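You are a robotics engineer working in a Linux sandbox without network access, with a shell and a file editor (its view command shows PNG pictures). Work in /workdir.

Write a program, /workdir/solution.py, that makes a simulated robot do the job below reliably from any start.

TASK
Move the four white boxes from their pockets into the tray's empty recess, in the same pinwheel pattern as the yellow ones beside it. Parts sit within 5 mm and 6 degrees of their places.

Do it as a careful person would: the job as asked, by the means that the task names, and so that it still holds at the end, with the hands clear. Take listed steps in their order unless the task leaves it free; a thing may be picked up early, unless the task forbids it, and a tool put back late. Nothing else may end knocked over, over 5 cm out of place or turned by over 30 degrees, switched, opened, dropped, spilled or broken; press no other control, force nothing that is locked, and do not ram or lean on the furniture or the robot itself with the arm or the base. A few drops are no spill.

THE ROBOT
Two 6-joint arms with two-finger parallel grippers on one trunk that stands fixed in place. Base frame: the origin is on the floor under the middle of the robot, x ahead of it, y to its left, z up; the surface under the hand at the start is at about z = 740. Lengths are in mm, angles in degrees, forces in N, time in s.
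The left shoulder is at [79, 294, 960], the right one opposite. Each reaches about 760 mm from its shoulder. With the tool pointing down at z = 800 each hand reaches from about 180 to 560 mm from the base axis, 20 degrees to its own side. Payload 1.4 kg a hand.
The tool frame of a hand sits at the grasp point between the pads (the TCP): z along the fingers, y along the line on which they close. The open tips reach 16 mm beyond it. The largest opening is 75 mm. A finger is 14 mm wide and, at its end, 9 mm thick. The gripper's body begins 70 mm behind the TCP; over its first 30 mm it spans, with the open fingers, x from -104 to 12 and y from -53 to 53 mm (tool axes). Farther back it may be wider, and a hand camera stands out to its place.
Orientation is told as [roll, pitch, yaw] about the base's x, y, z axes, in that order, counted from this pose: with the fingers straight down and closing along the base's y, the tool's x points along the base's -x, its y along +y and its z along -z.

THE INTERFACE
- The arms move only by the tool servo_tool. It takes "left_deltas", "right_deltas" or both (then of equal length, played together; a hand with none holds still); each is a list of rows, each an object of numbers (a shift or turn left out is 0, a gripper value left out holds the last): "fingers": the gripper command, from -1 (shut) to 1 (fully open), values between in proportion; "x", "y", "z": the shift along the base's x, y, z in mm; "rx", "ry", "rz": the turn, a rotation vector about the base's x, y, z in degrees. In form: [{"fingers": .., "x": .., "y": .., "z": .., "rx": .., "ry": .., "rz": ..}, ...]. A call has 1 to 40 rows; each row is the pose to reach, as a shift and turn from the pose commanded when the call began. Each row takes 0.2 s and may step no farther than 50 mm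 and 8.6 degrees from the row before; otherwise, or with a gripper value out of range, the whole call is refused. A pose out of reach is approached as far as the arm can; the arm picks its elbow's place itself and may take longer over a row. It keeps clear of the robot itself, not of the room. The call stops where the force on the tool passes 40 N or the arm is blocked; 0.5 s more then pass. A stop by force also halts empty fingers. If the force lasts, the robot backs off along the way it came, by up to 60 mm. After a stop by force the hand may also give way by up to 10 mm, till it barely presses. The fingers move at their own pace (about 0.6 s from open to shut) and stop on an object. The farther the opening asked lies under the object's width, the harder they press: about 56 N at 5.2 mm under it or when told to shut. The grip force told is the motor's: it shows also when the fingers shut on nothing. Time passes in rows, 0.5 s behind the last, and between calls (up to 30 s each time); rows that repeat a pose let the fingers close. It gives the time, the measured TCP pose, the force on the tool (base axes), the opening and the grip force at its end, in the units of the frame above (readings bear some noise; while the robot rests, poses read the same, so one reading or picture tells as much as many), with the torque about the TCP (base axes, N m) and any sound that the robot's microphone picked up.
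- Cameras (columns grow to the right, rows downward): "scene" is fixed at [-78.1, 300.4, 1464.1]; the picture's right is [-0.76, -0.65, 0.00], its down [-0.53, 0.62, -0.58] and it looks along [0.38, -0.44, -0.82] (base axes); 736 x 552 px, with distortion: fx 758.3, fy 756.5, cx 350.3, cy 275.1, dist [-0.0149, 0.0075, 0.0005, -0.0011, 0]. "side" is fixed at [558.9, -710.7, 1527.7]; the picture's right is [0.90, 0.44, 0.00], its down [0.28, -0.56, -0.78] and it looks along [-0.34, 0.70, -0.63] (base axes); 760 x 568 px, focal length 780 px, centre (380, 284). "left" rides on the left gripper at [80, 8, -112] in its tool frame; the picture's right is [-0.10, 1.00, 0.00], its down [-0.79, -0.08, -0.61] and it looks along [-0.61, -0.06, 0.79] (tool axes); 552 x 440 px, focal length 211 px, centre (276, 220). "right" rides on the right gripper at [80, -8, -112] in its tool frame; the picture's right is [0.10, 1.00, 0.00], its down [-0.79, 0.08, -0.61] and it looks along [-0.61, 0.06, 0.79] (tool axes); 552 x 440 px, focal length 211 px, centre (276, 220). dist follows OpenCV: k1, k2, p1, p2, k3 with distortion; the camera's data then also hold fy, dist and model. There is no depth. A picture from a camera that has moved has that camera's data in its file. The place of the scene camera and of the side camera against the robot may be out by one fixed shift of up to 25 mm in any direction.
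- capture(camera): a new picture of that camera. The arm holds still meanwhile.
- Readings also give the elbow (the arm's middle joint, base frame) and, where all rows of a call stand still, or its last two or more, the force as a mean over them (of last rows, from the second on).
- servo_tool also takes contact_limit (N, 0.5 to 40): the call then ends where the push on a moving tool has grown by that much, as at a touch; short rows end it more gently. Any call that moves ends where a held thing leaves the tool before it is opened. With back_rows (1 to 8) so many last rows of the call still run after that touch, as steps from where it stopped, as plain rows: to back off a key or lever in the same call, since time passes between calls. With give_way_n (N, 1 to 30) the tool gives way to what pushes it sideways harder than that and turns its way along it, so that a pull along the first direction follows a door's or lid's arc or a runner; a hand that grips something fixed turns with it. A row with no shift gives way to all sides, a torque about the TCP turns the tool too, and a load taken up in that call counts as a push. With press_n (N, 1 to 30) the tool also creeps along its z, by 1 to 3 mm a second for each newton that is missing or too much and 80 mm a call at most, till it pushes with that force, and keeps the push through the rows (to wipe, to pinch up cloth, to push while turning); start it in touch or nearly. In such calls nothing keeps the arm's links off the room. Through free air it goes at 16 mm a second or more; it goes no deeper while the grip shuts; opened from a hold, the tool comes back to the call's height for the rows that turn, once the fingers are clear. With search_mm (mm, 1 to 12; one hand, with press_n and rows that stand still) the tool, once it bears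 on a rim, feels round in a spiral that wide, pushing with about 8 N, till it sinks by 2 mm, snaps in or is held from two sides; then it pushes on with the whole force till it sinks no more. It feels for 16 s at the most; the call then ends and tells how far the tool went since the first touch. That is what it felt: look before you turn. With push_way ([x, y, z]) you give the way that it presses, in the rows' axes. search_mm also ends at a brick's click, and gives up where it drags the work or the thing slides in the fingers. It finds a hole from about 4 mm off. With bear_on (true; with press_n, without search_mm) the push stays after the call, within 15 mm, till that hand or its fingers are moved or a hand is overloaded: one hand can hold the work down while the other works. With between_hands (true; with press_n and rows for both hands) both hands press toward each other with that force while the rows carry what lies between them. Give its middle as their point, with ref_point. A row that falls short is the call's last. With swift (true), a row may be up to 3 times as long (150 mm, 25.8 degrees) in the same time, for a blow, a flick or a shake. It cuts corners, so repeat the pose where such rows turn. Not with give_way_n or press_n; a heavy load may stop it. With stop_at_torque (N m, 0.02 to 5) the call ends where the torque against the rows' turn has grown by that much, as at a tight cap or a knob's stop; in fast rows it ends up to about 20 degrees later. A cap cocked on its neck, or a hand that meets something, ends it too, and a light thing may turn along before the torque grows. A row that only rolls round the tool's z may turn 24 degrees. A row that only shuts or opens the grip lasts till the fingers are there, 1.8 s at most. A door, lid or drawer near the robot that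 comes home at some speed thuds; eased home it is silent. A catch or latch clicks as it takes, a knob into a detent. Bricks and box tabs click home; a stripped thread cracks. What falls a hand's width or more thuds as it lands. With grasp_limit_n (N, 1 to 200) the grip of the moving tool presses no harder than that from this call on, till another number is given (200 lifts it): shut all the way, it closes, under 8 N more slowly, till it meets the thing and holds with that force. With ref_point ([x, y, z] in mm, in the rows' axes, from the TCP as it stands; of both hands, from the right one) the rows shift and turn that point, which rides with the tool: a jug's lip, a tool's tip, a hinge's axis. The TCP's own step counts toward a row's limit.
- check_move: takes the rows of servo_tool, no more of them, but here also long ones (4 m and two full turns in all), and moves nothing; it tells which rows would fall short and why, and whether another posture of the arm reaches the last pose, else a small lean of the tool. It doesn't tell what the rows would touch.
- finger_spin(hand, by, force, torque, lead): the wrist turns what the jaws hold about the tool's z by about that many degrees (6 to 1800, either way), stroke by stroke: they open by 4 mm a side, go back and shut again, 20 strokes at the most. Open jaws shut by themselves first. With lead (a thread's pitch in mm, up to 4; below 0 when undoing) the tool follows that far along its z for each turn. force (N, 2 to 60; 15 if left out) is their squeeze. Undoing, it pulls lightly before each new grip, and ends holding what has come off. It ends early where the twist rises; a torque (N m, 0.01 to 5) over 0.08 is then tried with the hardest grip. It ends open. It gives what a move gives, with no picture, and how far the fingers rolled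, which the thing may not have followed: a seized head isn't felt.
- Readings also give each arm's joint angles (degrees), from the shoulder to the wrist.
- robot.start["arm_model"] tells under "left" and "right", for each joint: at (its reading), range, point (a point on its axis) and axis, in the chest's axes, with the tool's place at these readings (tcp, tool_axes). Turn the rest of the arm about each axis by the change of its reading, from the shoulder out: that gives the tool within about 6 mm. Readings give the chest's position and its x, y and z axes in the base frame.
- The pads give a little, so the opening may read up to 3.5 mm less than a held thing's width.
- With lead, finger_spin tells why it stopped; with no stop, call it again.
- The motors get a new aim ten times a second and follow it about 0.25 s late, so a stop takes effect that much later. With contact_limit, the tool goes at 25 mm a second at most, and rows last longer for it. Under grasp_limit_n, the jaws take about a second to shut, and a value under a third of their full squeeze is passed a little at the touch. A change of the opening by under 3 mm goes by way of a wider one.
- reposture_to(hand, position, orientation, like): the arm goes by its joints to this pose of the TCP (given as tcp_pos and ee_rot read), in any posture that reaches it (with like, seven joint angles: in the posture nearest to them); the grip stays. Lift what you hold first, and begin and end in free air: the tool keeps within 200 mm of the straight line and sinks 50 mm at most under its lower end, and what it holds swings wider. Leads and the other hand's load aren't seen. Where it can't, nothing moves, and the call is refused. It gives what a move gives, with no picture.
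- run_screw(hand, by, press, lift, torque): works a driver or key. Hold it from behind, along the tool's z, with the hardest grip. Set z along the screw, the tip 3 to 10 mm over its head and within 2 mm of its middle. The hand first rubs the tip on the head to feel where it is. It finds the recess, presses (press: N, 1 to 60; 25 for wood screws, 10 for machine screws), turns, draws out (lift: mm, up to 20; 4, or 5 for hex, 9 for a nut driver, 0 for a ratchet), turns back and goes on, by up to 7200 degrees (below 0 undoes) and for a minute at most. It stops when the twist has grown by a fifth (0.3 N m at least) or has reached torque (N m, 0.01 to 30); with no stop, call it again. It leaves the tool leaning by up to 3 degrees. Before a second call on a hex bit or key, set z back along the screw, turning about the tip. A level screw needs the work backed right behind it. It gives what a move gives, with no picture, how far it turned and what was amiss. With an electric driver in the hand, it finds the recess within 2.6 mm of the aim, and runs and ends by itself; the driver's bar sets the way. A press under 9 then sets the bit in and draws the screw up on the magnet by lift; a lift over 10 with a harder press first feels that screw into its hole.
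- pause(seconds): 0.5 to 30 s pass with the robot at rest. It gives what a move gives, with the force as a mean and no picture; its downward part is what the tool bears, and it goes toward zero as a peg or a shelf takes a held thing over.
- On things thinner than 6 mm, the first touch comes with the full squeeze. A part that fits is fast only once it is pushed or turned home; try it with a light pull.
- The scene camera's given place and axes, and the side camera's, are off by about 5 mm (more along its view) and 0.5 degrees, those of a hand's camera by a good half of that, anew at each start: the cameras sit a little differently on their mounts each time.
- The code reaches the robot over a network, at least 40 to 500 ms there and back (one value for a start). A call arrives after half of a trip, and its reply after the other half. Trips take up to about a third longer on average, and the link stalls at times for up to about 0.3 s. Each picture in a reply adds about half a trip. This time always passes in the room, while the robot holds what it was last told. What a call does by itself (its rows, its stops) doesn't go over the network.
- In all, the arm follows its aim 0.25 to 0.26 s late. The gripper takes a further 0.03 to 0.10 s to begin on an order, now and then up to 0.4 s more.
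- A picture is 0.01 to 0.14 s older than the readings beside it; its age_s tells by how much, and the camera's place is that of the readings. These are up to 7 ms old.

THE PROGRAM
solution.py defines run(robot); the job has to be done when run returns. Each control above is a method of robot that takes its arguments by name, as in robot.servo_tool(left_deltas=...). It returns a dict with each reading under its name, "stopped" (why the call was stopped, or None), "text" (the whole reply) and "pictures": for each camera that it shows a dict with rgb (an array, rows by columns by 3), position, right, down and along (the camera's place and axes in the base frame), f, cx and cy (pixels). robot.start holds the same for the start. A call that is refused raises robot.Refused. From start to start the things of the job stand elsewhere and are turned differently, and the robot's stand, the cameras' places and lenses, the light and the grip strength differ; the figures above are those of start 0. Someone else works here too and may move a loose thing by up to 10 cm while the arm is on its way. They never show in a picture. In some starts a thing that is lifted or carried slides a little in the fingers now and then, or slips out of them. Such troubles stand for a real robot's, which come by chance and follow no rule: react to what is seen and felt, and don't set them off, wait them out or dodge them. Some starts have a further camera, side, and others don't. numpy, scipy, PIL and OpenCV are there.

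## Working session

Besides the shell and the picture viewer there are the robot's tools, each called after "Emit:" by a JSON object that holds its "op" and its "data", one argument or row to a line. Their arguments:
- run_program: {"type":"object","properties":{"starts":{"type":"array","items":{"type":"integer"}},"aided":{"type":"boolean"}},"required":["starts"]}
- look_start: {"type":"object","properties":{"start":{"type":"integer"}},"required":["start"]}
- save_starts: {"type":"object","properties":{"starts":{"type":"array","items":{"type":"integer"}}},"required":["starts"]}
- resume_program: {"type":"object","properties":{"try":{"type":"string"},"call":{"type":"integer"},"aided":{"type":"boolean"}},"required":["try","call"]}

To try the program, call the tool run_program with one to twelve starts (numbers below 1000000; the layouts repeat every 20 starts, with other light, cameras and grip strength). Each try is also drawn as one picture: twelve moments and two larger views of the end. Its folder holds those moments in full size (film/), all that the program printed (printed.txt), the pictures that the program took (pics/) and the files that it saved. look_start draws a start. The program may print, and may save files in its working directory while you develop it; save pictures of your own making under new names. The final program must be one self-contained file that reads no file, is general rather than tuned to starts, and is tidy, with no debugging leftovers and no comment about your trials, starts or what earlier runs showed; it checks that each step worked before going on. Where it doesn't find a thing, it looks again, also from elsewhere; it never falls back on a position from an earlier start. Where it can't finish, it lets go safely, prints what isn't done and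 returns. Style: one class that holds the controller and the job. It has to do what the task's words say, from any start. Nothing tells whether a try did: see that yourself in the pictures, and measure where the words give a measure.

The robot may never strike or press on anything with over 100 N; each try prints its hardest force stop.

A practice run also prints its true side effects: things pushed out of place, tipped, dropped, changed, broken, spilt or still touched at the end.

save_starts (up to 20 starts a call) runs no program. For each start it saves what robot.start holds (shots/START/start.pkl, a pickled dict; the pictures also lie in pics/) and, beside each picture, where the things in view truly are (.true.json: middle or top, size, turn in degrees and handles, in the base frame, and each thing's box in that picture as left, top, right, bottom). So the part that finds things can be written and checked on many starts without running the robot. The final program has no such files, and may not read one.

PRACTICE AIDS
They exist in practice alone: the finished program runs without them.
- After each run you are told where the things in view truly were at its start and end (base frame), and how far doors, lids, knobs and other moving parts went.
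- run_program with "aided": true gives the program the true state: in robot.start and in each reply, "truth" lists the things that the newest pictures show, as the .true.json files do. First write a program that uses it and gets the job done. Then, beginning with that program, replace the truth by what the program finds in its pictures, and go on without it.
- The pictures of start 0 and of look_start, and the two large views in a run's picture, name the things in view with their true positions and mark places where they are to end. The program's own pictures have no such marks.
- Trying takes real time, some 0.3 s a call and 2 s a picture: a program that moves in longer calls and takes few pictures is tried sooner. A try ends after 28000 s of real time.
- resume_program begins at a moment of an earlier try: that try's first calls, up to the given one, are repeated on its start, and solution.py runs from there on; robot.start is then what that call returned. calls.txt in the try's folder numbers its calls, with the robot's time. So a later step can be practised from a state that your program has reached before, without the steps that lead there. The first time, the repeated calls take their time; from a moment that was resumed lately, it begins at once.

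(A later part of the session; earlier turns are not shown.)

```bash
cd /workdir && cat > dev/tr.sh <<'EOF'
# usage: tr.sh RUN [from] [to] [all]
f=/workdir/runs/$1/trace.txt
if [ "$4" = all ]; then cat $f; else grep -v -e " look" -e " mv " $f; fi | awk -v a=${2:-0} -v b=${3:-9999} '$1>=a && $1<=b' | sed 's/\[ /[/g; s/strain/s/; s/ true / T/' | cut -c1-200
EOF
grep -E "plan|push|SETBACK" runs/010_start110/trace.txt | head -14 | cut -c1-200; sh dev/tr.sh 010_start110 60 160
```

```text
  3 plan right box [ -71.1 -103.9 18.5 -0.3 -0.3 -0.0] slot [ 26.2 -78.5 18.0 0.0 0.0 90.0] grip [ -4.2 0.0 15.3 0.0 -15.0 0.0] 28.0 back 0.0 0.0 1.1 7.1s
 48 plan right box [-71.0 -51.5 18.3 -0.1 -0.4 0.2] slot [ 69.2 -93.0 18.0 0.0 0.0 180.0] grip [ 4.2 -0.0 15.3 0.0 -15.0 180.0] 28.0 back 0.0 0.0 1.1 5.5s
 80 plan right box [-71.1 0.6 18.4 0.2 -0.4 1.2] slot [ 83.8 -50.0 18.0 0.0 0.0 -90.0] grip [ 4.2 -0.0 15.3 0.0 -15.0 180.0] 28.0 back 0.0 0.0 1.1 3.1s
114 plan right box [ 64.0 -50.1 18.0 -0.2 -0.2 -90.0] slot [ 83.8 -50.0 18.0 0.0 0.0 -90.0] grip [-10.1 0.0 15.3 0.0 -15.0 180.0] 28.0 back 0.0 7.8 1.1 3.3s
152 plan right box [ 57.8 -49.6 17.9 -0.0 0.7 -89.5] slot [ 83.8 -50.0 18.0 0.0 0.0 -90.0] grip [-10.1 0.0 15.3 0.0 -15.0 180.0] 28.0 back 0.0 5.2 1.1 3.4s
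184 plan right box [ 57.0 -50.4 18.1 -0.1 0.4 -89.2] slot [ 83.8 -50.0 18.0 0.0 0.0 -90.0] grip [-10.1 0.0 15.3 0.0 -15.0 180.0] 28.0 back 0.0 5.8 1.1 2.2s
218 plan right box [ 57.0 -50.2 17.8 -0.0 0.5 -90.0] slot [ 83.8 -50.0 18.0 0.0 0.0 -90.0] grip [-10.1 0.0 15.3 0.0 -15.0 180.0] 28.0 back 0.0 5.4 1.1 3.4s
250 plan right box [ 62.1 -50.5 18.0 -0.1 0.3 -89.8] slot [ 83.8 -50.0 18.0 0.0 0.0 -90.0] grip [-10.1 0.0 15.3 0.0 -15.0 180.0] 28.0 back 0.0 5.6 1.1 3.4s
286 plan right box [ 59.2 -50.3 17.9 -0.1 -0.5 -89.3] slot [ 83.8 -50.0 18.0 0.0 0.0 -90.0] grip [-10.1 0.0 15.3 0.0 -15.0 180.0] 28.0 back 0.0 5.6 1.1 3.1s
316 plan right box [ 59.5 -50.0 18.0 -0.0 0.6 -90.0] slot [ 83.8 -50.0 18.0 0.0 0.0 -90.0] grip [-10.1 0.0 15.3 0.0 -15.0 180.0] 28.0 back 0.0 5.2 1.1 3.4s
346 plan right box [ 59.4 -50.3 18.2 -0.1 0.4 -90.3] slot [ 83.8 -50.0 18.0 0.0 0.0 -90.0] grip [-10.1 0.0 15.3 0.0 -15.0 180.0] 28.0 back 0.0 5.3 1.1 3.3s
384 plan right box [ 59.0 -50.4 18.1 -0.1 0.3 -89.7] slot [ 83.8 -50.0 18.0 0.0 0.0 -90.0] grip [-10.1 0.0 15.3 0.0 -15.0 180.0] 28.0 back 0.0 5.6 1.1 3.3s
416 plan right box [ 58.2 -50.3 17.9 -0.0 0.4 -89.8] slot [ 83.8 -50.0 18.0 0.0 0.0 -90.0] grip [-10.1 0.0 15.3 0.0 -15.0 180.0] 28.0 back 0.0 5.5 1.1 3.2s
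448 plan right box [ 57.8 -50.1 17.8 -0.1 0.5 -90.2] slot [ 83.8 -50.0 18.0 0.0 0.0 -90.0] grip [-10.1 0.0 15.3 0.0 -15.0 180.0] 28.0 back 0.0 5.2 1.1 2.9s
 60 held [71.4 -83.0 61.6 0.2 0.5 179.6] 0.98 56 [-0.2 -0.0 0.1 -0.0 -0.1 0.0] s [0.0 0.0 0.0] T[71 -83 62] -90.0 1
 62 held [74.4 -88.7 49.4 -0.1 -0.1 -179.7] 1.00 57 [-0.1 0.0 -0.1 -0.0 -0.1 0.0] s [-0.6 0.1 -1.0] T[74 -89 50] -89.0 2
 64 held [74.1 -89.3 29.4 -0.2 -0.4 -179.8] 0.91 39 [-0.4 0.1 -0.2 -0.0 0.2 0.0] s [-1.4 -0.1 -2.1] T[74 -89 30] -90.0 1
 66 held [68.8 -90.7 23.3 -0.2 0.3 -179.8] 0.90 27 [-0.1 0.1 -0.3 -0.0 -0.0 0.0] s [-5.3 -0.1 2.7] T[67 -91 24] -90.0 1
 68 held [68.6 -90.9 24.8 0.0 1.1 179.6] 0.97 31 [-0.2 -0.0 -0.0 -0.0 -0.1 0.0] s [-9.8 1.3 1.6] T[67 -91 25] -90.0 1
 70 held [69.0 -89.9 20.7 0.2 -0.0 179.8] 0.89 24 [-0.1 0.2 0.3 -0.0 0.5 0.0] s [-9.6 2.1 -2.8] T[67 -90 21] -90.0 0
 72 held [69.4 -89.4 18.2 0.2 -1.3 180.0] 0.76 13 [-0.1 0.1 -0.1 0.0 1.5 -0.0] s [-9.9 2.3 -5.7] T[67 -90 19] -90.0 1
 74 held [69.5 -89.7 18.4 -0.6 0.1 -179.6] 0.88 14 [-0.1 -0.1 -0.0 -0.0 1.1 0.0] s [-10.7 -1.9 -6.2] T[67 -90 19] -90.0 1
 76 held [69.3 -90.3 18.7 -0.6 0.3 -179.7] 0.81 13 [-0.1 -0.0 0.1 -0.0 1.1 0.0] s [-10.7 -7.1 -6.1] T[67 -90 19] -90.0 1
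 76 RELEASE
 80 box [69.2 -90.8 18.9 -0.5 0.1 -179.7] 1.00 55 T[68 -90 18] -90.0 0
 80 box [25.3 -77.4 19.3 -1.5 -0.9 90.5] 0.96 66 T[25 -77 18] 0.0 0
 80 SURVEY
 80 PLAN
 80 plan right box [-71.1 0.6 18.4 0.2 -0.4 1.2] slot [83.8 -50.0 18.0 0.0 0.0 -90.0] grip [4.2 -0.0 15.3 0.0 -15.0 180.0] 28.0 back 0.0 0.0 1.1 3.1s
 80 PICK
 82 box [-71.1 0.1 18.6 0.2 0.9 -180.0] 1.00 73 T[-72 0 18] -90.0 0
 84 box [-70.9 -0.0 18.4 0.5 1.2 179.8] 1.00 80 T[-72 0 18] -90.0 0
 85 box [-70.9 -0.0 18.4 0.5 1.3 179.8] 1.00 80 T[-72 0 18] -90.0 0
 87 box [-70.7 0.0 17.8 0.3 0.8 -179.8] 0.90 72 T[-72 0 18] -90.0 0
 89 box [-70.9 0.9 18.0 0.2 0.7 -179.4] 0.95 40 T[-72 1 19] -90.0 0
 90 PLACE
 92 held [59.1 -35.4 62.9 -4.5 -1.6 -89.3] 0.96 55 [-0.6 -0.5 0.8 2.0 0.0 -0.2] s [0.0 0.0 0.0] T[58 -37 64] 1.0 6
 94 held [56.4 -43.1 44.1 -0.7 -2.5 -89.8] 0.93 53 [-0.7 -0.6 0.8 -0.5 -0.0 -0.0] s [1.5 -0.7 3.6] T[56 -44 44] 0.0 3
 96 held [58.2 -45.4 44.3 -0.1 -0.1 -90.2] 0.96 55 [-1.0 -0.7 0.3 -0.5 -0.0 -0.0] s [1.9 1.0 3.6] T[57 -47 44] 0.0 0
 98 held [62.2 -43.6 34.6 0.7 0.3 -90.1] 0.98 45 [-0.8 -0.5 0.7 -0.4 -0.0 -0.0] s [-0.5 1.1 -2.5] T[61 -45 35] 0.0 1
100 held [61.4 -43.1 30.7 0.4 0.3 -90.1] 1.00 42 [-0.7 -0.4 0.8 -0.4 -0.0 -0.0] s [-2.5 0.2 -5.1] T[60 -45 32] 0.0 1
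102 held [61.6 -44.6 30.8 0.1 1.3 -89.6] 1.00 39 [-0.7 -0.3 0.8 -0.5 -0.0 -0.0] s [-3.5 -8.7 -6.6] T[60 -46 31] 1.0 1
104 held [61.6 -46.9 31.1 0.2 1.5 -89.8] 1.00 38 [-0.8 -0.3 0.8 -0.4 -0.0 -0.0] s [-3.9 -16.4 -8.5] T[61 -48 32] 0.0 1
106 held [62.2 -47.8 31.0 0.2 1.7 -89.4] 1.00 35 [-0.5 -0.2 1.1 -0.4 -0.0 -0.0] s [-4.2 -23.3 -10.1] T[61 -49 32] 1.0 2
108 held [63.7 -50.6 28.8 0.4 0.4 -89.9] 1.00 35 [-0.6 -0.2 0.3 -0.5 -0.0 -0.0] s [-5.4 -20.7 -10.6] T[63 -52 30] 0.0 1
110 held [63.2 -49.5 18.8 -0.4 0.2 -89.7] 0.86 12 [-0.8 -0.0 0.6 -0.2 -0.0 -0.1] s [-4.9 -21.4 -13.2] T[62 -52 20] 0.0 0
110 RELEASE
114 box [64.0 -50.1 18.0 -0.2 -0.2 -90.0] 1.00 55 T[63 -51 18] 0.0 0
114 NOBOX [25.3 -77.4 19.3 -1.5 -0.9 90.5] 0.25 14 T[20 -80 24] 0.0 29
114 box [69.0 -93.4 18.1 -0.9 -0.2 -180.0] 0.99 66 T[68 -94 18] -90.0 0
114 SURVEY
114 PLAN
114 plan right box [64.0 -50.1 18.0 -0.2 -0.2 -90.0] slot [83.8 -50.0 18.0 0.0 0.0 -90.0] grip [-10.1 0.0 15.3 0.0 -15.0 180.0] 28.0 back 0.0 7.8 1.1 3.3s
114 PICK
116 box [63.9 -50.2 18.0 -0.1 0.1 -90.0] 1.00 55 T[63 -51 18] 0.0 0
118 box [63.9 -50.0 17.9 -0.1 -0.1 -90.0] 1.00 55 T[63 -51 18] 0.0 0
120 box [63.9 -50.0 17.8 -0.2 -0.1 -90.1] 1.00 55 T[63 -51 18] 0.0 0
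121 box [63.9 -50.0 17.8 -0.3 -0.1 -90.1] 1.00 55 T[63 -51 18] 0.0 0
123 box [64.0 -49.2 17.5 -0.2 -0.5 -90.0] 0.96 53 T[63 -51 18] 0.0 0
125 box [64.0 -49.1 17.7 -0.2 -1.0 -89.8] 1.00 55 T[63 -51 18] 0.0 0
127 box [64.0 -49.8 17.7 0.1 0.6 -90.1] 0.89 59 T[63 -51 18] 0.0 0
129 box [64.0 -49.4 17.8 -0.3 -0.8 -89.8] 1.00 55 T[63 -51 18] 0.0 0
131 box [62.5 -49.8 18.0 -0.0 -0.1 -89.4] 1.00 25 T[62 -51 19] 1.0 0
132 PLACE
134 held [61.3 -49.0 59.8 0.1 1.4 -89.8] 1.00 68 [0.1 -0.7 -0.2 1.5 -0.1 0.2] s [0.0 0.0 0.0] T[60 -50 60] 1.0 0
136 held [60.2 -45.2 54.9 0.8 0.5 -90.1] 1.00 68 [0.1 -0.5 0.4 1.5 -0.0 0.1] s [-1.0 -0.7 -6.0] T[59 -46 55] 1.0 1
138 held [58.1 -46.0 47.9 0.1 -0.2 -90.0] 0.97 66 [0.2 -0.3 -0.0 1.2 -0.1 0.2] s [-0.3 -1.0 -6.1] T[57 -47 48] 1.0 1
140 held [60.0 -45.2 29.6 0.2 -0.0 -90.1] 1.00 57 [-0.0 -0.6 0.3 1.4 -0.0 0.1] s [-1.8 -1.7 -7.2] T[59 -46 30] 1.0 1
142 held [56.3 -49.9 23.0 -0.4 -1.4 -89.6] 1.00 41 [0.0 -0.2 0.2 -0.0 -0.0 0.1] s [1.0 -5.4 -1.4] T[56 -51 23] 1.0 1
144 held [56.5 -50.8 22.5 -0.1 2.5 -89.9] 1.00 40 [-0.0 -0.4 -0.2 1.4 -0.0 0.1] s [0.4 -9.9 -2.0] T[56 -52 23] 1.0 1
146 held [56.6 -50.8 24.8 0.0 1.3 -89.9] 0.98 41 [-0.2 -0.5 -0.1 1.6 -0.0 0.1] s [0.5 -9.6 -4.2] T[56 -52 25] 1.0 0
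148 held [57.9 -50.3 18.8 0.1 -0.4 -89.8] 1.00 38 [-0.2 -0.3 0.4 1.2 -0.0 0.1] s [-0.6 -9.8 -6.6] T[57 -51 19] 1.0 1
148 RELEASE
152 box [57.8 -49.6 17.9 -0.0 0.7 -89.5] 0.97 69 T[57 -51 18] 0.0 0
152 box [25.9 -79.1 18.3 -0.1 -0.6 90.1] 0.86 69 T[25 -80 18] 0.0 0
152 box [69.3 -93.3 18.1 -0.9 -0.1 -179.8] 0.97 60 T[69 -94 18] -90.0 0
152 SURVEY
152 PLAN
152 plan right box [57.8 -49.6 17.9 -0.0 0.7 -89.5] slot [83.8 -50.0 18.0 0.0 0.0 -90.0] grip [-10.1 0.0 15.3 0.0 -15.0 180.0] 28.0 back 0.0 5.2 1.1 3.4s
152 PICK
154 box [57.8 -50.0 18.2 -0.1 0.6 -89.5] 1.00 64 T[57 -51 18] 0.0 0
156 box [57.7 -49.7 18.2 -0.1 0.1 -89.4] 1.00 55 T[57 -51 18] 0.0 0
158 box [57.9 -49.2 17.9 -0.1 -0.0 -89.4] 1.00 55 T[57 -51 18] 0.0 0
159 box [57.9 -49.6 18.0 -0.1 0.7 -89.4] 1.00 66 T[57 -51 18] 0.0 0
```

```bash
cd /workdir && for s in 108 107 102 105 109; do echo == $s; grep -E "plan |push |SETBACK" runs/010_start$s/trace.txt | head -9 | cut -c1-190; done
```

```text
== 108
  3 plan right box [ -71.3 -104.3 18.2 0.0 -0.3 -0.1] slot [ 83.8 -50.0 18.0 0.0 0.0 -90.0] grip [ -0.0 -4.2 15.3 0.0 -15.0 90.0] 56.0 back 0.0 0.0 2.7 6.1s
 34 plan right box [-146.6 24.0 11.1 0.1 -0.3 77.5] slot [ 69.2 -93.0 18.0 0.0 0.0 180.0] grip [ 0.0 4.3 15.1 0.0 10.0 -90.0] 56.0 back 0.0 1.6 1.1 5.1s
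 74 SETBACK the box does not go down into its place
 85 plan right box [-71.3 -51.8 18.0 -0.1 -0.3 0.3] slot [ 40.8 -35.5 18.0 0.0 0.0 0.0] grip [ -4.2 0.0 15.3 0.0 -15.0 0.0] 28.0 back 0.0 0.1 1.3 5.1s
122 plan right box [-17.2 -65.2 22.5 -0.6 -0.1 89.6] slot [ 26.2 -78.5 18.0 0.0 0.0 90.0] grip [ -4.2 0.0 15.3 0.0 -15.0 0.0] 28.0 back 0.0 0.2 1.2 3.0s
160 SETBACK the hand is held up
172 plan right box [ -15.8 -104.2 22.0 -0.0 -0.6 90.2] slot [ 26.2 -78.5 18.0 0.0 0.0 90.0] grip [-4.5 0.0 14.5 0.0 -5.0 0.0] 28.0 back 0.0 0.6 1.1 3.0s
218 plan right box [ 54.2 -80.9 22.1 -0.1 -3.8 90.0] slot [ 26.2 -78.5 18.0 0.0 0.0 90.0] grip [-12.2 0.0 15.3 0.0 -15.0 0.0] 28.0 back 0.0 3.4 1.2 3.2s
250 plan right box [ 52.6 -75.8 17.8 -0.2 -0.3 88.6] slot [ 26.2 -78.5 18.0 0.0 0.0 90.0] grip [-18.5 0.0 15.3 0.0 -15.0 0.0] 28.0 back 0.0 5.3 1.1 3.3s
== 107
  3 plan right box [-71.2 -51.5 18.1 -0.1 -0.3 0.4] slot [ 83.8 -50.0 18.0 0.0 0.0 -90.0] grip [ -0.0 -4.2 15.3 0.0 -15.0 90.0] 56.0 back 0.0 0.0 3.6 6.9s
 50 plan right box [-140.0 6.2 11.0 0.1 -0.2 86.0] slot [ 69.2 -93.0 18.0 0.0 0.0 180.0] grip [ 0.0 4.3 15.1 0.0 10.0 -90.0] 56.0 back 0.0 1.9 1.7 4.8s
 92 SETBACK the box does not go down into its place
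103 plan right box [-71.4 53.2 18.2 0.2 -0.2 0.5] slot [ 69.2 -93.0 18.0 0.0 0.0 180.0] grip [ 0.0 4.2 15.3 0.0 -15.0 -90.0] 56.0 back 0.0 0.0 1.7 5.7s
137 plan right box [-119.4 -204.3 11.4 0.5 0.5 150.5] slot [ 26.2 -78.5 18.0 0.0 0.0 90.0] grip [ 0.0 4.5 14.5 0.0 -5.0 -90.0] 56.0 back 0.0 0.6 1.1 3.5s
187 plan right box [-15.1 -66.1 22.6 -1.1 -0.3 89.7] slot [ 19.8 -35.5 23.0 0.0 0.0 0.0] grip [ -0.0 -4.2 15.3 0.0 -15.0 90.0] 56.0 back 21.0 1.1 0.0 1.4s
225 SETBACK the box does not go down into its place
236 plan right box [-17.4 15.0 22.5 1.7 0.0 -89.5] slot [ 19.8 -35.5 23.0 0.0 0.0 0.0] grip [ -0.0 -4.3 15.5 0.0 -25.0 90.0] 56.0 back 21.0 1.7 0.0 1.4s
247 SETBACK the box slipped out of the fingers
== 102
  5 plan left box [-71.4 -0.1 18.3 0.1 -0.2 0.7] slot [ 26.2 -78.5 18.0 0.0 0.0 90.0] grip [ 0.0 4.2 15.3 0.0 -15.0 -90.0] 56.0 back 0.0 0.0 3.7 9.5s
 50 plan left box [ -98.1 -209.2 11.1 -0.4 0.1 64.1] slot [ 69.2 -93.0 18.0 0.0 0.0 180.0] grip [ 4.2 -0.0 15.4 0.0 -20.0 180.0] 28.0 back 0.0 0.3 3.4 6.6s
107 plan left box [-157.5 -24.3 10.7 0.1 0.0 92.8] slot [ 83.8 -50.0 18.0 0.0 0.0 -90.0] grip [ -4.2 0.0 15.3 0.0 -15.0 0.0] 28.0 back 0.0 2.2 1.1 2.9s
149 SETBACK the box does not go down into its place
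151 SETBACK the hand is held up
151 SETBACK the hand is held up
168 plan right box [-31.6 -32.0 23.0 -0.1 -0.5 77.5] slot [ 83.8 -50.0 18.0 0.0 0.0 -90.0] grip [ 4.2 -0.0 15.3 0.0 -15.0 180.0] 28.0 back 0.0 0.5 1.1 4.2s
187 SETBACK the fingers did not get down beside the box
188 plan right box [-71.5 52.5 18.2 0.2 -0.3 0.5] slot [ 83.8 -50.0 18.0 0.0 0.0 -90.0] grip [ 4.2 -0.0 15.3 0.0 -15.0 180.0] 28.0 back 0.0 0.4 1.1 4.5s
== 105
  3 plan right box [-71.0 -51.6 18.2 -0.1 -0.4 0.2] slot [ 83.8 -50.0 18.0 0.0 0.0 -90.0] grip [ -0.0 -4.2 15.4 0.0 -20.0 90.0] 56.0 back 0.0 0.3 1.2 9.3s
 36 plan right box [-71.2 0.7 18.4 0.3 -0.4 0.3] slot [ 69.2 -93.0 18.0 0.0 0.0 180.0] grip [ 0.0 4.2 15.3 0.0 -15.0 -90.0] 56.0 back 0.0 0.1 1.1 4.7s
 67 plan right box [-71.3 52.9 18.5 0.4 -0.5 0.0] slot [ 26.2 -78.5 18.0 0.0 0.0 90.0] grip [ 0.0 4.2 15.3 0.0 -15.0 -90.0] 56.0 back 0.0 0.0 1.1 3.3s
111 plan right box [-120.5 -169.7 11.4 -0.1 0.5 137.6] slot [ 19.8 -35.5 23.0 0.0 0.0 0.0] grip [ -0.0 -4.2 15.3 0.0 -15.0 90.0] 56.0 back 21.0 1.1 0.0 1.4s
143 push right axis 0 box [ 24.1 -37.4 22.0 0.7 1.6 -2.1] way [-11.0 -4.4 23.3 0.0 -15.0 90.0] 0.0
162 SETBACK the hand is held up
163 SETBACK the arm stopped: stopped in row 3 (right hand): the arm was blocked; the commanded pose is now the measured one
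165 SETBACK the arm stopped: stopped in row 3 (right hand): the arm was blocked (hand on something outside); the commanded pose is now the measured one
168 SETBACK the hand is held up
== 109
  3 plan right box [-70.9 -51.1 18.2 -0.1 -0.4 -0.0] slot [ 83.8 -50.0 18.0 0.0 0.0 -90.0] grip [ -0.0 -4.2 15.3 0.0 -15.0 90.0] 56.0 back 0.0 0.0 5.9 8.3s
 17 SETBACK the box slipped out of the fingers
 22 plan right box [-71.0 1.0 18.4 0.2 -0.4 0.9] slot [ 83.8 -50.0 18.0 0.0 0.0 -90.0] grip [ 4.2 -0.0 15.0 0.0 -10.0 180.0] 28.0 back 0.0 0.3 6.0 8.3s
 55 plan right box [-149.3 -101.2 11.6 -0.1 0.3 57.3] slot [ 69.2 -93.0 18.0 0.0 0.0 180.0] grip [ 0.0 4.3 15.1 0.0 10.0 -90.0] 56.0 back 0.0 3.2 2.8 4.9s
104 plan right box [-72.8 -51.2 17.9 -0.1 -0.0 0.6] slot [ 26.2 -78.5 18.0 0.0 0.0 90.0] grip [ 0.0 4.2 15.3 0.0 -15.0 -90.0] 56.0 back 0.0 0.0 2.8 3.0s
106 SETBACK the box is not where it was
110 plan right box [-57.3 -51.4 22.9 -0.1 -0.1 0.8] slot [ 26.2 -78.5 18.0 0.0 0.0 90.0] grip [ 0.0 4.2 15.3 0.0 -15.0 -90.0] 56.0 back 0.0 0.0 2.7 3.4s
146 plan right box [-149.9 83.0 11.4 0.0 -0.5 83.9] slot [ 19.8 -35.5 23.0 0.0 0.0 0.0] grip [-0.0 -4.3 15.1 0.0 10.0 90.0] 56.0 back 21.0 2.7 0.0 1.2s
178 push right axis 0 box [ 22.3 -37.4 22.5 0.1 1.2 -2.0] way [-11.0 -4.4 23.3 0.0 -15.0 90.0] 0.0
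```

```bash
cd /workdir && sh dev/tr.sh 010_start108 46 85; echo; sh dev/tr.sh 010_start107 62 92 | grep held;  echo; sh dev/tr.sh 010_start107 195 262 | grep -v -e box
```

```text
 46 held [62.7 -92.7 61.9 -1.0 0.4 179.9] 0.87 55 [0.1 -0.3 1.4 -1.4 0.0 -0.1] s [0.0 0.0 0.0] T[63 -94 64] 90.0 1
 48 held [63.7 -98.0 45.2 0.4 -0.6 -179.8] 0.90 56 [0.2 -0.1 0.4 -1.7 0.0 -0.1] s [1.8 1.1 1.8] T[63 -99 48] 90.0 2
 50 held [67.4 -97.0 28.3 -0.1 0.3 -179.9] 1.00 62 [0.2 -0.5 -0.5 -1.5 0.1 -0.1] s [-0.5 0.4 0.9] T[67 -99 30] 90.0 1
 52 held [66.9 -91.0 30.0 -0.1 0.2 179.7] 0.97 60 [0.2 -0.2 1.7 -1.6 0.1 -0.1] s [-1.3 2.9 0.9] T[67 -92 32] 90.0 1
 54 held [65.3 -89.0 28.6 -0.1 0.1 179.6] 0.97 60 [0.2 -0.2 1.4 -1.4 0.1 -0.1] s [-0.9 4.5 1.1] T[65 -90 31] 89.0 1
 56 held [64.4 -89.0 28.5 0.5 -0.4 179.7] 1.00 63 [0.2 -0.2 1.4 -1.5 0.0 -0.1] s [-0.3 8.1 1.1] T[65 -90 31] 90.0 2
 58 held [64.5 -89.2 25.4 0.4 -0.3 179.7] 0.97 60 [0.2 -0.2 1.2 -1.4 0.1 -0.1] s [-0.1 7.6 -8.3] T[64 -90 28] 90.0 2
 60 held [65.5 -89.4 25.3 0.8 0.5 -179.8] 0.97 61 [0.1 -0.3 1.4 -1.3 0.1 -0.2] s [-0.4 7.3 -17.6] T[66 -90 28] 90.0 3
 62 held [65.0 -89.2 25.3 0.9 0.4 -179.6] 1.00 63 [0.2 -0.3 1.0 -1.4 0.1 -0.2] s [0.6 7.9 4.8] T[65 -90 28] 90.0 3
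 64 held [64.6 -89.2 25.7 0.4 0.2 -179.8] 1.00 63 [0.1 -0.2 1.5 -1.3 0.1 -0.1] s [1.5 11.2 4.9] T[65 -90 28] 90.0 2
 66 held [64.8 -89.1 25.3 0.3 -0.0 -179.9] 1.00 63 [0.2 -0.3 1.1 -1.4 0.1 -0.1] s [1.3 10.7 -4.8] T[65 -90 27] 90.0 2
 68 held [64.8 -89.2 25.4 0.3 -0.0 -180.0] 0.97 61 [0.2 -0.3 1.3 -1.5 0.1 -0.1] s [1.6 11.1 -14.2] T[65 -90 27] 90.0 2
 70 held [64.9 -88.8 26.5 0.1 -0.2 180.0] 1.00 62 [0.1 -0.2 1.6 -1.5 0.1 -0.1] s [2.0 10.5 4.1] T[65 -90 28] 90.0 2
 72 held [65.1 -89.1 25.6 0.1 -0.2 179.9] 0.98 61 [0.2 -0.2 1.7 -1.4 0.1 -0.1] s [2.0 10.7 -5.4] T[65 -90 28] 90.0 2
 74 held [65.1 -89.1 25.2 0.1 -0.3 179.9] 1.00 62 [0.1 -0.2 1.6 -1.4 0.1 -0.1] s [2.1 10.6 -14.8] T[65 -90 28] 90.0 2
 74 SETBACK the box does not go down into its place
 74 RECOVER
 74 SET_ASIDE
 74 SET_DOWN
 76 held [-11.9 -52.3 38.0 -2.1 0.5 91.3] 0.95 59 [-0.7 0.2 1.0 0.0 1.4 -0.1] s [0.0 0.0 0.0] T[-13 -52 40] 1.0 1
 78 held [-16.9 -65.0 47.7 1.2 0.2 89.1] 0.92 57 [-0.8 0.2 0.7 0.1 1.4 -0.0] s [0.6 -0.3 0.9] T[-18 -65 50] -1.0 3
 80 held [-14.5 -64.2 38.0 0.8 -0.3 89.7] 0.97 60 [-0.9 0.2 1.0 0.0 1.3 -0.0] s [-1.4 -0.9 -4.9] T[-16 -64 40] -1.0 3
 82 held [-16.0 -65.2 20.4 0.1 -0.0 90.0] 0.97 38 [-0.0 -0.0 0.3 0.0 -0.3 -0.0] s [-1.1 -1.0 -4.8] T[-18 -65 23] 0.0 3
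 82 RELEASE
 85 box [-17.2 -65.2 22.5 -0.6 -0.1 89.6] 0.98 82 T[-17 -65 22] 0.0 0
 85 NOBOX [85.3 -50.1 18.7 1.6 0.0 -89.6] 0.00 0 T[85 -49 18] -180.0 0
 85 SURVEY
 85 PLAN
 85 plan right box [-71.3 -51.8 18.0 -0.1 -0.3 0.3] slot [40.8 -35.5 18.0 0.0 0.0 0.0] grip [-4.2 0.0 15.3 0.0 -15.0 0.0] 28.0 back 0.0 0.1 1.3 5.1s
 85 PICK

 64 held [68.5 -98.4 61.9 0.6 4.6 179.9] 1.00 67 [-0.3 0.1 -1.2 -0.4 0.1 -0.2] s [0.0 0.0 0.0] T[68 -99 63] 89.0 6
 66 held [66.9 -97.3 47.9 0.2 0.9 -180.0] 0.94 64 [-0.4 0.2 -1.0 -0.3 0.1 -0.2] s [-0.7 0.4 -0.5] T[66 -98 49] 90.0 2
 68 held [64.0 -98.3 29.0 0.0 -0.5 -179.8] 0.91 60 [-0.2 0.3 -1.0 -0.1 0.1 -0.1] s [0.5 1.5 -1.5] T[63 -99 30] 90.0 2
 70 held [67.8 -90.9 28.1 -0.3 0.0 -179.9] 0.94 64 [-0.6 0.1 -0.7 -0.2 0.1 -0.2] s [-1.5 3.5 -0.5] T[67 -92 29] 90.0 1
 72 held [65.2 -89.7 27.4 0.5 0.1 179.5] 0.94 64 [-0.7 0.2 -0.6 -0.2 0.1 -0.1] s [-1.7 6.0 0.3] T[65 -90 28] 89.0 2
 74 held [65.1 -89.8 25.7 0.5 0.1 179.5] 0.94 64 [-0.7 0.3 -0.9 -0.3 0.1 -0.1] s [-2.0 5.6 -9.7] T[64 -90 26] 89.0 2
 76 held [67.8 -90.1 25.2 0.4 0.8 -179.9] 0.95 63 [-0.4 0.0 -0.8 -0.1 0.1 -0.2] s [-3.9 5.5 -19.0] T[67 -91 26] 90.0 3
 78 held [64.1 -89.7 26.6 0.3 -0.3 -179.4] 0.95 63 [-0.3 0.1 -0.9 -0.2 0.1 -0.1] s [-0.3 5.9 3.7] T[64 -90 27] 90.0 2
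 80 held [64.6 -88.8 28.7 0.1 -0.2 -180.0] 0.92 61 [-0.4 0.1 -0.7 -0.1 0.1 -0.2] s [0.2 8.5 1.8] T[64 -90 30] 90.0 2
 82 held [64.7 -89.7 25.7 0.3 -0.1 180.0] 0.90 61 [-0.6 0.2 -0.9 -0.2 0.1 -0.2] s [0.3 8.8 -8.1] T[64 -90 26] 90.0 2
 84 held [64.8 -89.7 25.6 0.4 -0.2 180.0] 0.93 62 [-0.5 0.1 -0.9 -0.2 0.1 -0.2] s [0.8 8.7 -17.9] T[64 -90 26] 90.0 2
 86 held [64.3 -89.5 26.5 0.3 -0.3 180.0] 0.94 63 [-0.4 0.2 -0.7 -0.1 0.1 -0.2] s [1.7 9.0 4.6] T[64 -90 27] 90.0 2
 88 held [64.7 -89.0 28.2 0.2 -0.3 180.0] 0.91 61 [-0.4 0.2 -1.0 -0.2 0.1 -0.1] s [1.7 11.8 2.7] T[64 -90 29] 90.0 2
 90 held [64.8 -89.7 25.5 0.3 0.1 180.0] 0.91 61 [-0.6 0.0 -0.7 -0.2 0.1 -0.2] s [1.9 12.1 -6.8] T[64 -90 26] 90.0 2
 92 held [64.8 -89.7 25.4 0.3 0.1 179.9] 0.93 62 [-0.5 0.1 -0.6 -0.2 0.1 -0.2] s [2.4 12.1 -16.5] T[64 -90 26] 90.0 2

203 PLACE
205 held [25.8 -32.4 61.6 -1.2 -4.0 -0.6] 0.99 72 [-0.5 0.1 0.0 -0.2 0.1 -0.1] s [0.0 0.0 0.0] T[25 -33 61] 89.0 5
207 held [18.4 -27.5 47.9 -0.4 -0.2 0.8] 0.97 72 [-0.6 -0.0 -0.1 -0.5 0.1 -0.1] s [0.5 -0.9 -0.9] T[18 -28 48] 90.0 1
209 held [20.6 -27.1 40.4 0.1 -0.3 0.2] 0.95 69 [-0.5 0.0 0.3 -0.6 0.1 -0.1] s [-0.2 -3.0 -12.8] T[20 -28 40] 90.0 1
211 held [21.3 -26.7 40.4 0.3 -0.4 -0.1] 0.96 71 [-0.4 0.0 0.2 -0.7 0.1 -0.1] s [-1.8 -5.5 -24.7] T[21 -28 40] 90.0 1
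213 held [16.8 -31.1 41.2 -0.3 0.6 -0.2] 0.97 71 [-0.4 0.2 0.1 -0.6 0.1 -0.1] s [2.1 -1.7 4.2] T[17 -32 41] 89.0 1
215 held [19.7 -30.4 44.5 0.0 0.2 0.2] 0.97 71 [-0.6 0.2 0.0 -0.5 0.1 -0.1] s [1.8 -0.8 4.7] T[20 -32 44] 90.0 0
217 held [23.3 -28.5 40.7 0.5 -0.9 -0.2] 0.97 72 [-0.4 -0.0 -0.2 -0.6 0.1 -0.1] s [-0.5 -2.2 -7.4] T[23 -30 40] 89.0 1
219 held [23.8 -28.1 40.4 0.6 -1.0 -0.4] 0.96 71 [-0.3 0.0 -0.1 -0.6 0.1 -0.1] s [-4.0 -3.6 -19.3] T[24 -29 40] 89.0 1
221 held [17.7 -32.0 42.7 -0.5 0.6 -0.1] 0.93 69 [-0.4 -0.0 -0.4 -0.6 0.1 -0.1] s [1.4 -0.5 2.1] T[18 -33 43] 89.0 1
223 held [22.5 -28.9 40.6 0.1 -0.4 -0.3] 0.97 71 [-0.4 -0.0 -0.1 -0.7 0.1 -0.1] s [-1.0 -1.1 -9.3] T[23 -30 40] 89.0 1
225 held [23.0 -28.4 40.4 0.2 -0.5 -0.4] 0.93 68 [-0.5 0.1 -0.1 -0.6 0.1 -0.1] s [-3.6 -2.1 -21.4] T[23 -30 40] 89.0 1
225 RECOVER
225 SET_ASIDE
225 SET_DOWN
227 held [-22.4 18.5 31.2 0.2 5.9 -89.2] 0.95 75 [0.2 0.6 -4.4 -0.0 0.4 0.1] s [0.0 0.0 0.0] T[-24 18 31] 1.0 6
229 held [-16.6 14.8 52.3 0.4 0.0 -90.3] 0.96 77 [0.4 -0.1 -4.8 0.1 -0.2 -0.1] s [0.8 0.9 -2.0] T[-18 14 53] 0.0 2
231 held [-15.0 16.9 33.9 -0.3 0.1 -90.2] 0.99 78 [0.4 -0.1 -4.5 0.0 0.4 -0.0] s [-0.2 -0.8 -4.4] T[-17 16 34] 0.0 2
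233 held [-16.3 15.2 21.7 1.1 -0.0 -90.1] 0.96 52 [0.3 0.1 -4.6 0.0 -1.0 -0.0] s [0.0 -0.5 -5.3] T[-18 15 22] 0.0 2
233 RELEASE
236 NOBOX [84.3 -43.7 17.7 -2.5 -0.8 -90.6] 0.67 16 T[68 -40 18] 103.0 0
236 NOBOX [71.2 -85.7 18.3 -0.1 0.1 -179.6] 1.00 15 T[70 -85 18] -90.0 0
236 SURVEY
236 PLAN
236 PICK
246 PLACE
247 RECOVER
247 LET_GO
249 SURVEY
252 new [-72.9 49.5 17.6 -0.2 -0.1 0.0] 1.00 80 T[-14 3 22] 15.0 0
252 PLAN
252 PICK
```

```bash
cd /workdir/dev && cat ov.py; sh tr.sh 010_start108 34 62 all | grep -v " mv "; ls ../runs/010_start108/film
```

```text
"""overlay: python3 ov.py run call call ... -> /tmp/ov.png"""
import pickle,sys
from core import *
np.set_printoptions(precision=2,suppress=True,linewidth=220)
def load(run):
    log=pickle.load(open(f'/workdir/runs/{run}/log.pkl','rb'))
    P=PinwheelPacker(SimpleNamespace(start=log[0][2])); return P,log
def view_of(P,log,i):
    r=log[i][2]; d=r['dbg']; h=d['hand']; P.hand=h; P.arms[h].mount=d['mount']; P.tray=d['base']
    v=P.develop(r['pictures'][h]); v.tray=d["tray"]; v.mount=d["mount"]; P.mask_gripper(v,d['opening']); return v
def wire(P,v,im,pose,half,col,k):
    c=corners(half); u=P.pixels(v,carried(pose,c))
    for a in range(8):
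        for b in (1,2,4):
            if not a&b: cv2.line(im,*[tuple((((u[j]+.5)*k-.5)*16).astype(int).tolist()) for j in (a,a|b)],col,1,cv2.LINE_AA,4)
def truth(log,i):
    t0=[t for t in log[0][2]['truth'] if t['name']=='pallet tray'][0]['centre']
    return [(np.array(t['centre'])-[t0[0],t0[1],740],t) for t in log[i][2].get('truth',[]) if t['name']=='pallet box']
if __name__=='__main__':
    P,log=load(sys.argv[1]); ims=[]; args=sys.argv[2:]; k=3; raw='raw' in args; full='full' in args
    for i in [int(a) for a in args if a.isdigit()]:
        v=view_of(P,log,i); r=log[i][2]
        if full: k=1 if len(args)>5 else 2
        im=cv2.resize(r['pictures'][P.hand]['rgb'][...,::-1],None,fx=k,fy=k,interpolation=cv2.INTER_CUBIC)
        if not raw:
            for (pose,sh,n),half,held in r.get('fits',[])[-(12 if full else 3):]: wire(P,v,im,v.tray@pose,half,(0,0,255),k)
            for u in P.pixels(v,carried(v.tray,P.tray_edges(inverse(v.tray)[:3,3])[:,:3])):
                if abs(u).max()<2000: cv2.circle(im,tuple((((u+.5)*k-.5)*16).astype(int).tolist()),14,(255,0,0),-1,cv2.LINE_AA,4)
        if not full: im=im[130*k:290*k,170*k:380*k]
        im=im.copy(); cv2.putText(im,str(i),(5,20),0,.7,(0,255,255),2); ims.append(im)
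    if len(ims)%2 and len(ims)>1: ims.append(ims[0]*0)
    cv2.imwrite('/tmp/ov.png',ims[0] if len(ims)==1 else np.vstack([np.hstack(ims[j:j+2]) for j in range(0,len(ims),2)]))
 34 look 0.83 132 tool [84.1 -48.3 59.1 0.2 -14.8 0.0] err [6.1 0.6 1.1 0.5 -1.1 -3.4]
 34 box [85.3 -50.1 18.7 1.6 0.0 -89.6] 1.00 80 T[85 -50 18] -180.0 0
 34 SURVEY
 34 PLAN
 34 plan right box [-146.6 24.0 11.1 0.1 -0.3 77.5] slot [69.2 -93.0 18.0 0.0 0.0 180.0] grip [0.0 4.3 15.1 0.0 10.0 -90.0] 56.0 back 0.0 1.6 1.1 5.1s
 34 PICK
 36 look 0.89 85 tool [-145.5 22.5 67.8 -0.0 11.7 -12.3] err [10.4 -2.1 2.3 -0.6 1.4 -3.3]
 36 box [-146.5 22.9 12.3 0.2 -0.4 78.1] 0.93 78 T[-147 23 11] -12.0 0
 38 look 0.86 69 tool [-150.3 26.1 54.2 0.9 10.5 -12.1] err [9.9 -2.1 2.8 -0.6 1.4 -3.4]
 38 box [-146.3 23.1 12.2 0.2 -0.5 78.0] 0.83 70 T[-147 23 11] -12.0 0
 39 look 0.88 70 tool [-150.3 26.1 54.2 0.9 10.5 -12.1] err [9.9 -2.0 2.8 -0.6 1.5 -3.4]
 39 box [-146.3 23.1 12.1 0.1 -0.5 78.1] 0.83 70 T[-147 23 11] -12.0 0
 41 look 0.91 51 tool [-152.2 23.7 26.4 -0.1 10.0 -12.1] err [8.5 -1.9 2.7 -0.6 1.5 -3.5]
 41 box [-146.4 23.2 12.3 0.5 -0.6 78.5] 0.88 74 T[-147 23 11] -12.0 0
 43 look 0.89 55 tool [-152.1 24.2 26.3 -0.1 9.9 -12.0] err [8.4 -1.5 2.8 -0.5 1.5 -3.4]
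 43 box [-145.8 23.0 11.2 -0.4 -0.0 78.2] 0.95 37 T[-147 24 11] -12.0 0
 44 PLACE
 46 look 0.97 146 tool [62.6 -99.3 75.3 -0.4 8.0 89.9] err [5.0 -1.2 0.4 0.1 -1.4 -3.3]
 46 held [62.7 -92.7 61.9 -1.0 0.4 179.9] 0.87 55 [0.1 -0.3 1.4 -1.4 0.0 -0.1] s [0.0 0.0 0.0] T[63 -94 64] 90.0 1
 48 look 0.99 120 tool [63.9 -104.6 59.7 0.6 9.1 90.4] err [5.4 -1.0 0.4 -0.1 -1.4 -3.3]
 48 held [63.7 -98.0 45.2 0.4 -0.6 -179.8] 0.90 56 [0.2 -0.1 0.4 -1.7 0.0 -0.1] s [1.8 1.1 1.8] T[63 -99 48] 90.0 2
 50 look 1.00 122 tool [67.4 -103.4 43.8 -0.4 8.7 90.2] err [5.2 -1.2 0.8 -0.2 -1.3 -3.3]
 50 held [67.4 -97.0 28.3 -0.1 0.3 -179.9] 1.00 62 [0.2 -0.5 -0.5 -1.5 0.1 -0.1] s [-0.5 0.4 0.9] T[67 -99 30] 90.0 1
 52 look 0.99 92 tool [66.8 -97.6 43.3 -0.3 8.7 89.8] err [6.0 -2.9 0.3 -0.0 -1.5 -3.5]
 52 held [66.9 -91.0 30.0 -0.1 0.2 179.7] 0.97 60 [0.2 -0.2 1.7 -1.6 0.1 -0.1] s [-1.3 2.9 0.9] T[67 -92 32] 90.0 1
 54 look 1.00 95 tool [65.2 -95.5 42.2 -0.1 8.8 89.7] err [6.4 -3.3 0.3 0.1 -1.5 -3.6]
 54 held [65.3 -89.0 28.6 -0.1 0.1 179.6] 0.97 60 [0.2 -0.2 1.4 -1.4 0.1 -0.1] s [-0.9 4.5 1.1] T[65 -90 31] 89.0 1
 56 look 0.98 92 tool [64.4 -95.4 42.1 0.4 9.3 89.9] err [6.1 -3.6 0.2 0.2 -1.5 -3.6]
 56 held [64.4 -89.0 28.5 0.5 -0.4 179.7] 1.00 63 [0.2 -0.2 1.4 -1.5 0.0 -0.1] s [-0.3 8.1 1.1] T[65 -90 31] 90.0 2
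 58 look 1.00 94 tool [64.5 -95.6 39.2 0.2 9.3 89.9] err [5.5 -4.2 0.9 0.1 -1.3 -3.6]
 58 held [64.5 -89.2 25.4 0.4 -0.3 179.7] 0.97 60 [0.2 -0.2 1.2 -1.4 0.1 -0.1] s [-0.1 7.6 -8.3] T[64 -90 28] 90.0 2
 60 look 0.99 93 tool [65.4 -95.6 39.0 -0.6 9.8 90.2] err [5.5 -4.4 1.4 0.1 -1.4 -3.6]
 60 held [65.5 -89.4 25.3 0.8 0.5 -179.8] 0.97 61 [0.1 -0.3 1.4 -1.3 0.1 -0.2] s [-0.4 7.3 -17.6] T[66 -90 28] 90.0 3
 62 look 0.99 92 tool [64.9 -95.4 39.4 -0.4 9.7 90.5] err [6.0 -3.6 0.6 0.1 -1.6 -3.6]
 62 held [65.0 -89.2 25.3 0.9 0.4 -179.6] 1.00 63 [0.2 -0.3 1.0 -1.4 0.1 -0.2] s [0.6 7.9 4.8] T[65 -90 28] 90.0 3
00_0s.png
01_65s.png
02_112s.png
03_143s.png
04_182s.png
05_233s.png
06_322s.png
07_399s.png
08_494s.png
09_611s.png
10_839s.png
11_950s.png
```

```bash
cd /workdir/dev && python3 ov.py 010_start108 43 50 60 68 raw
```

```text
(no output)
```

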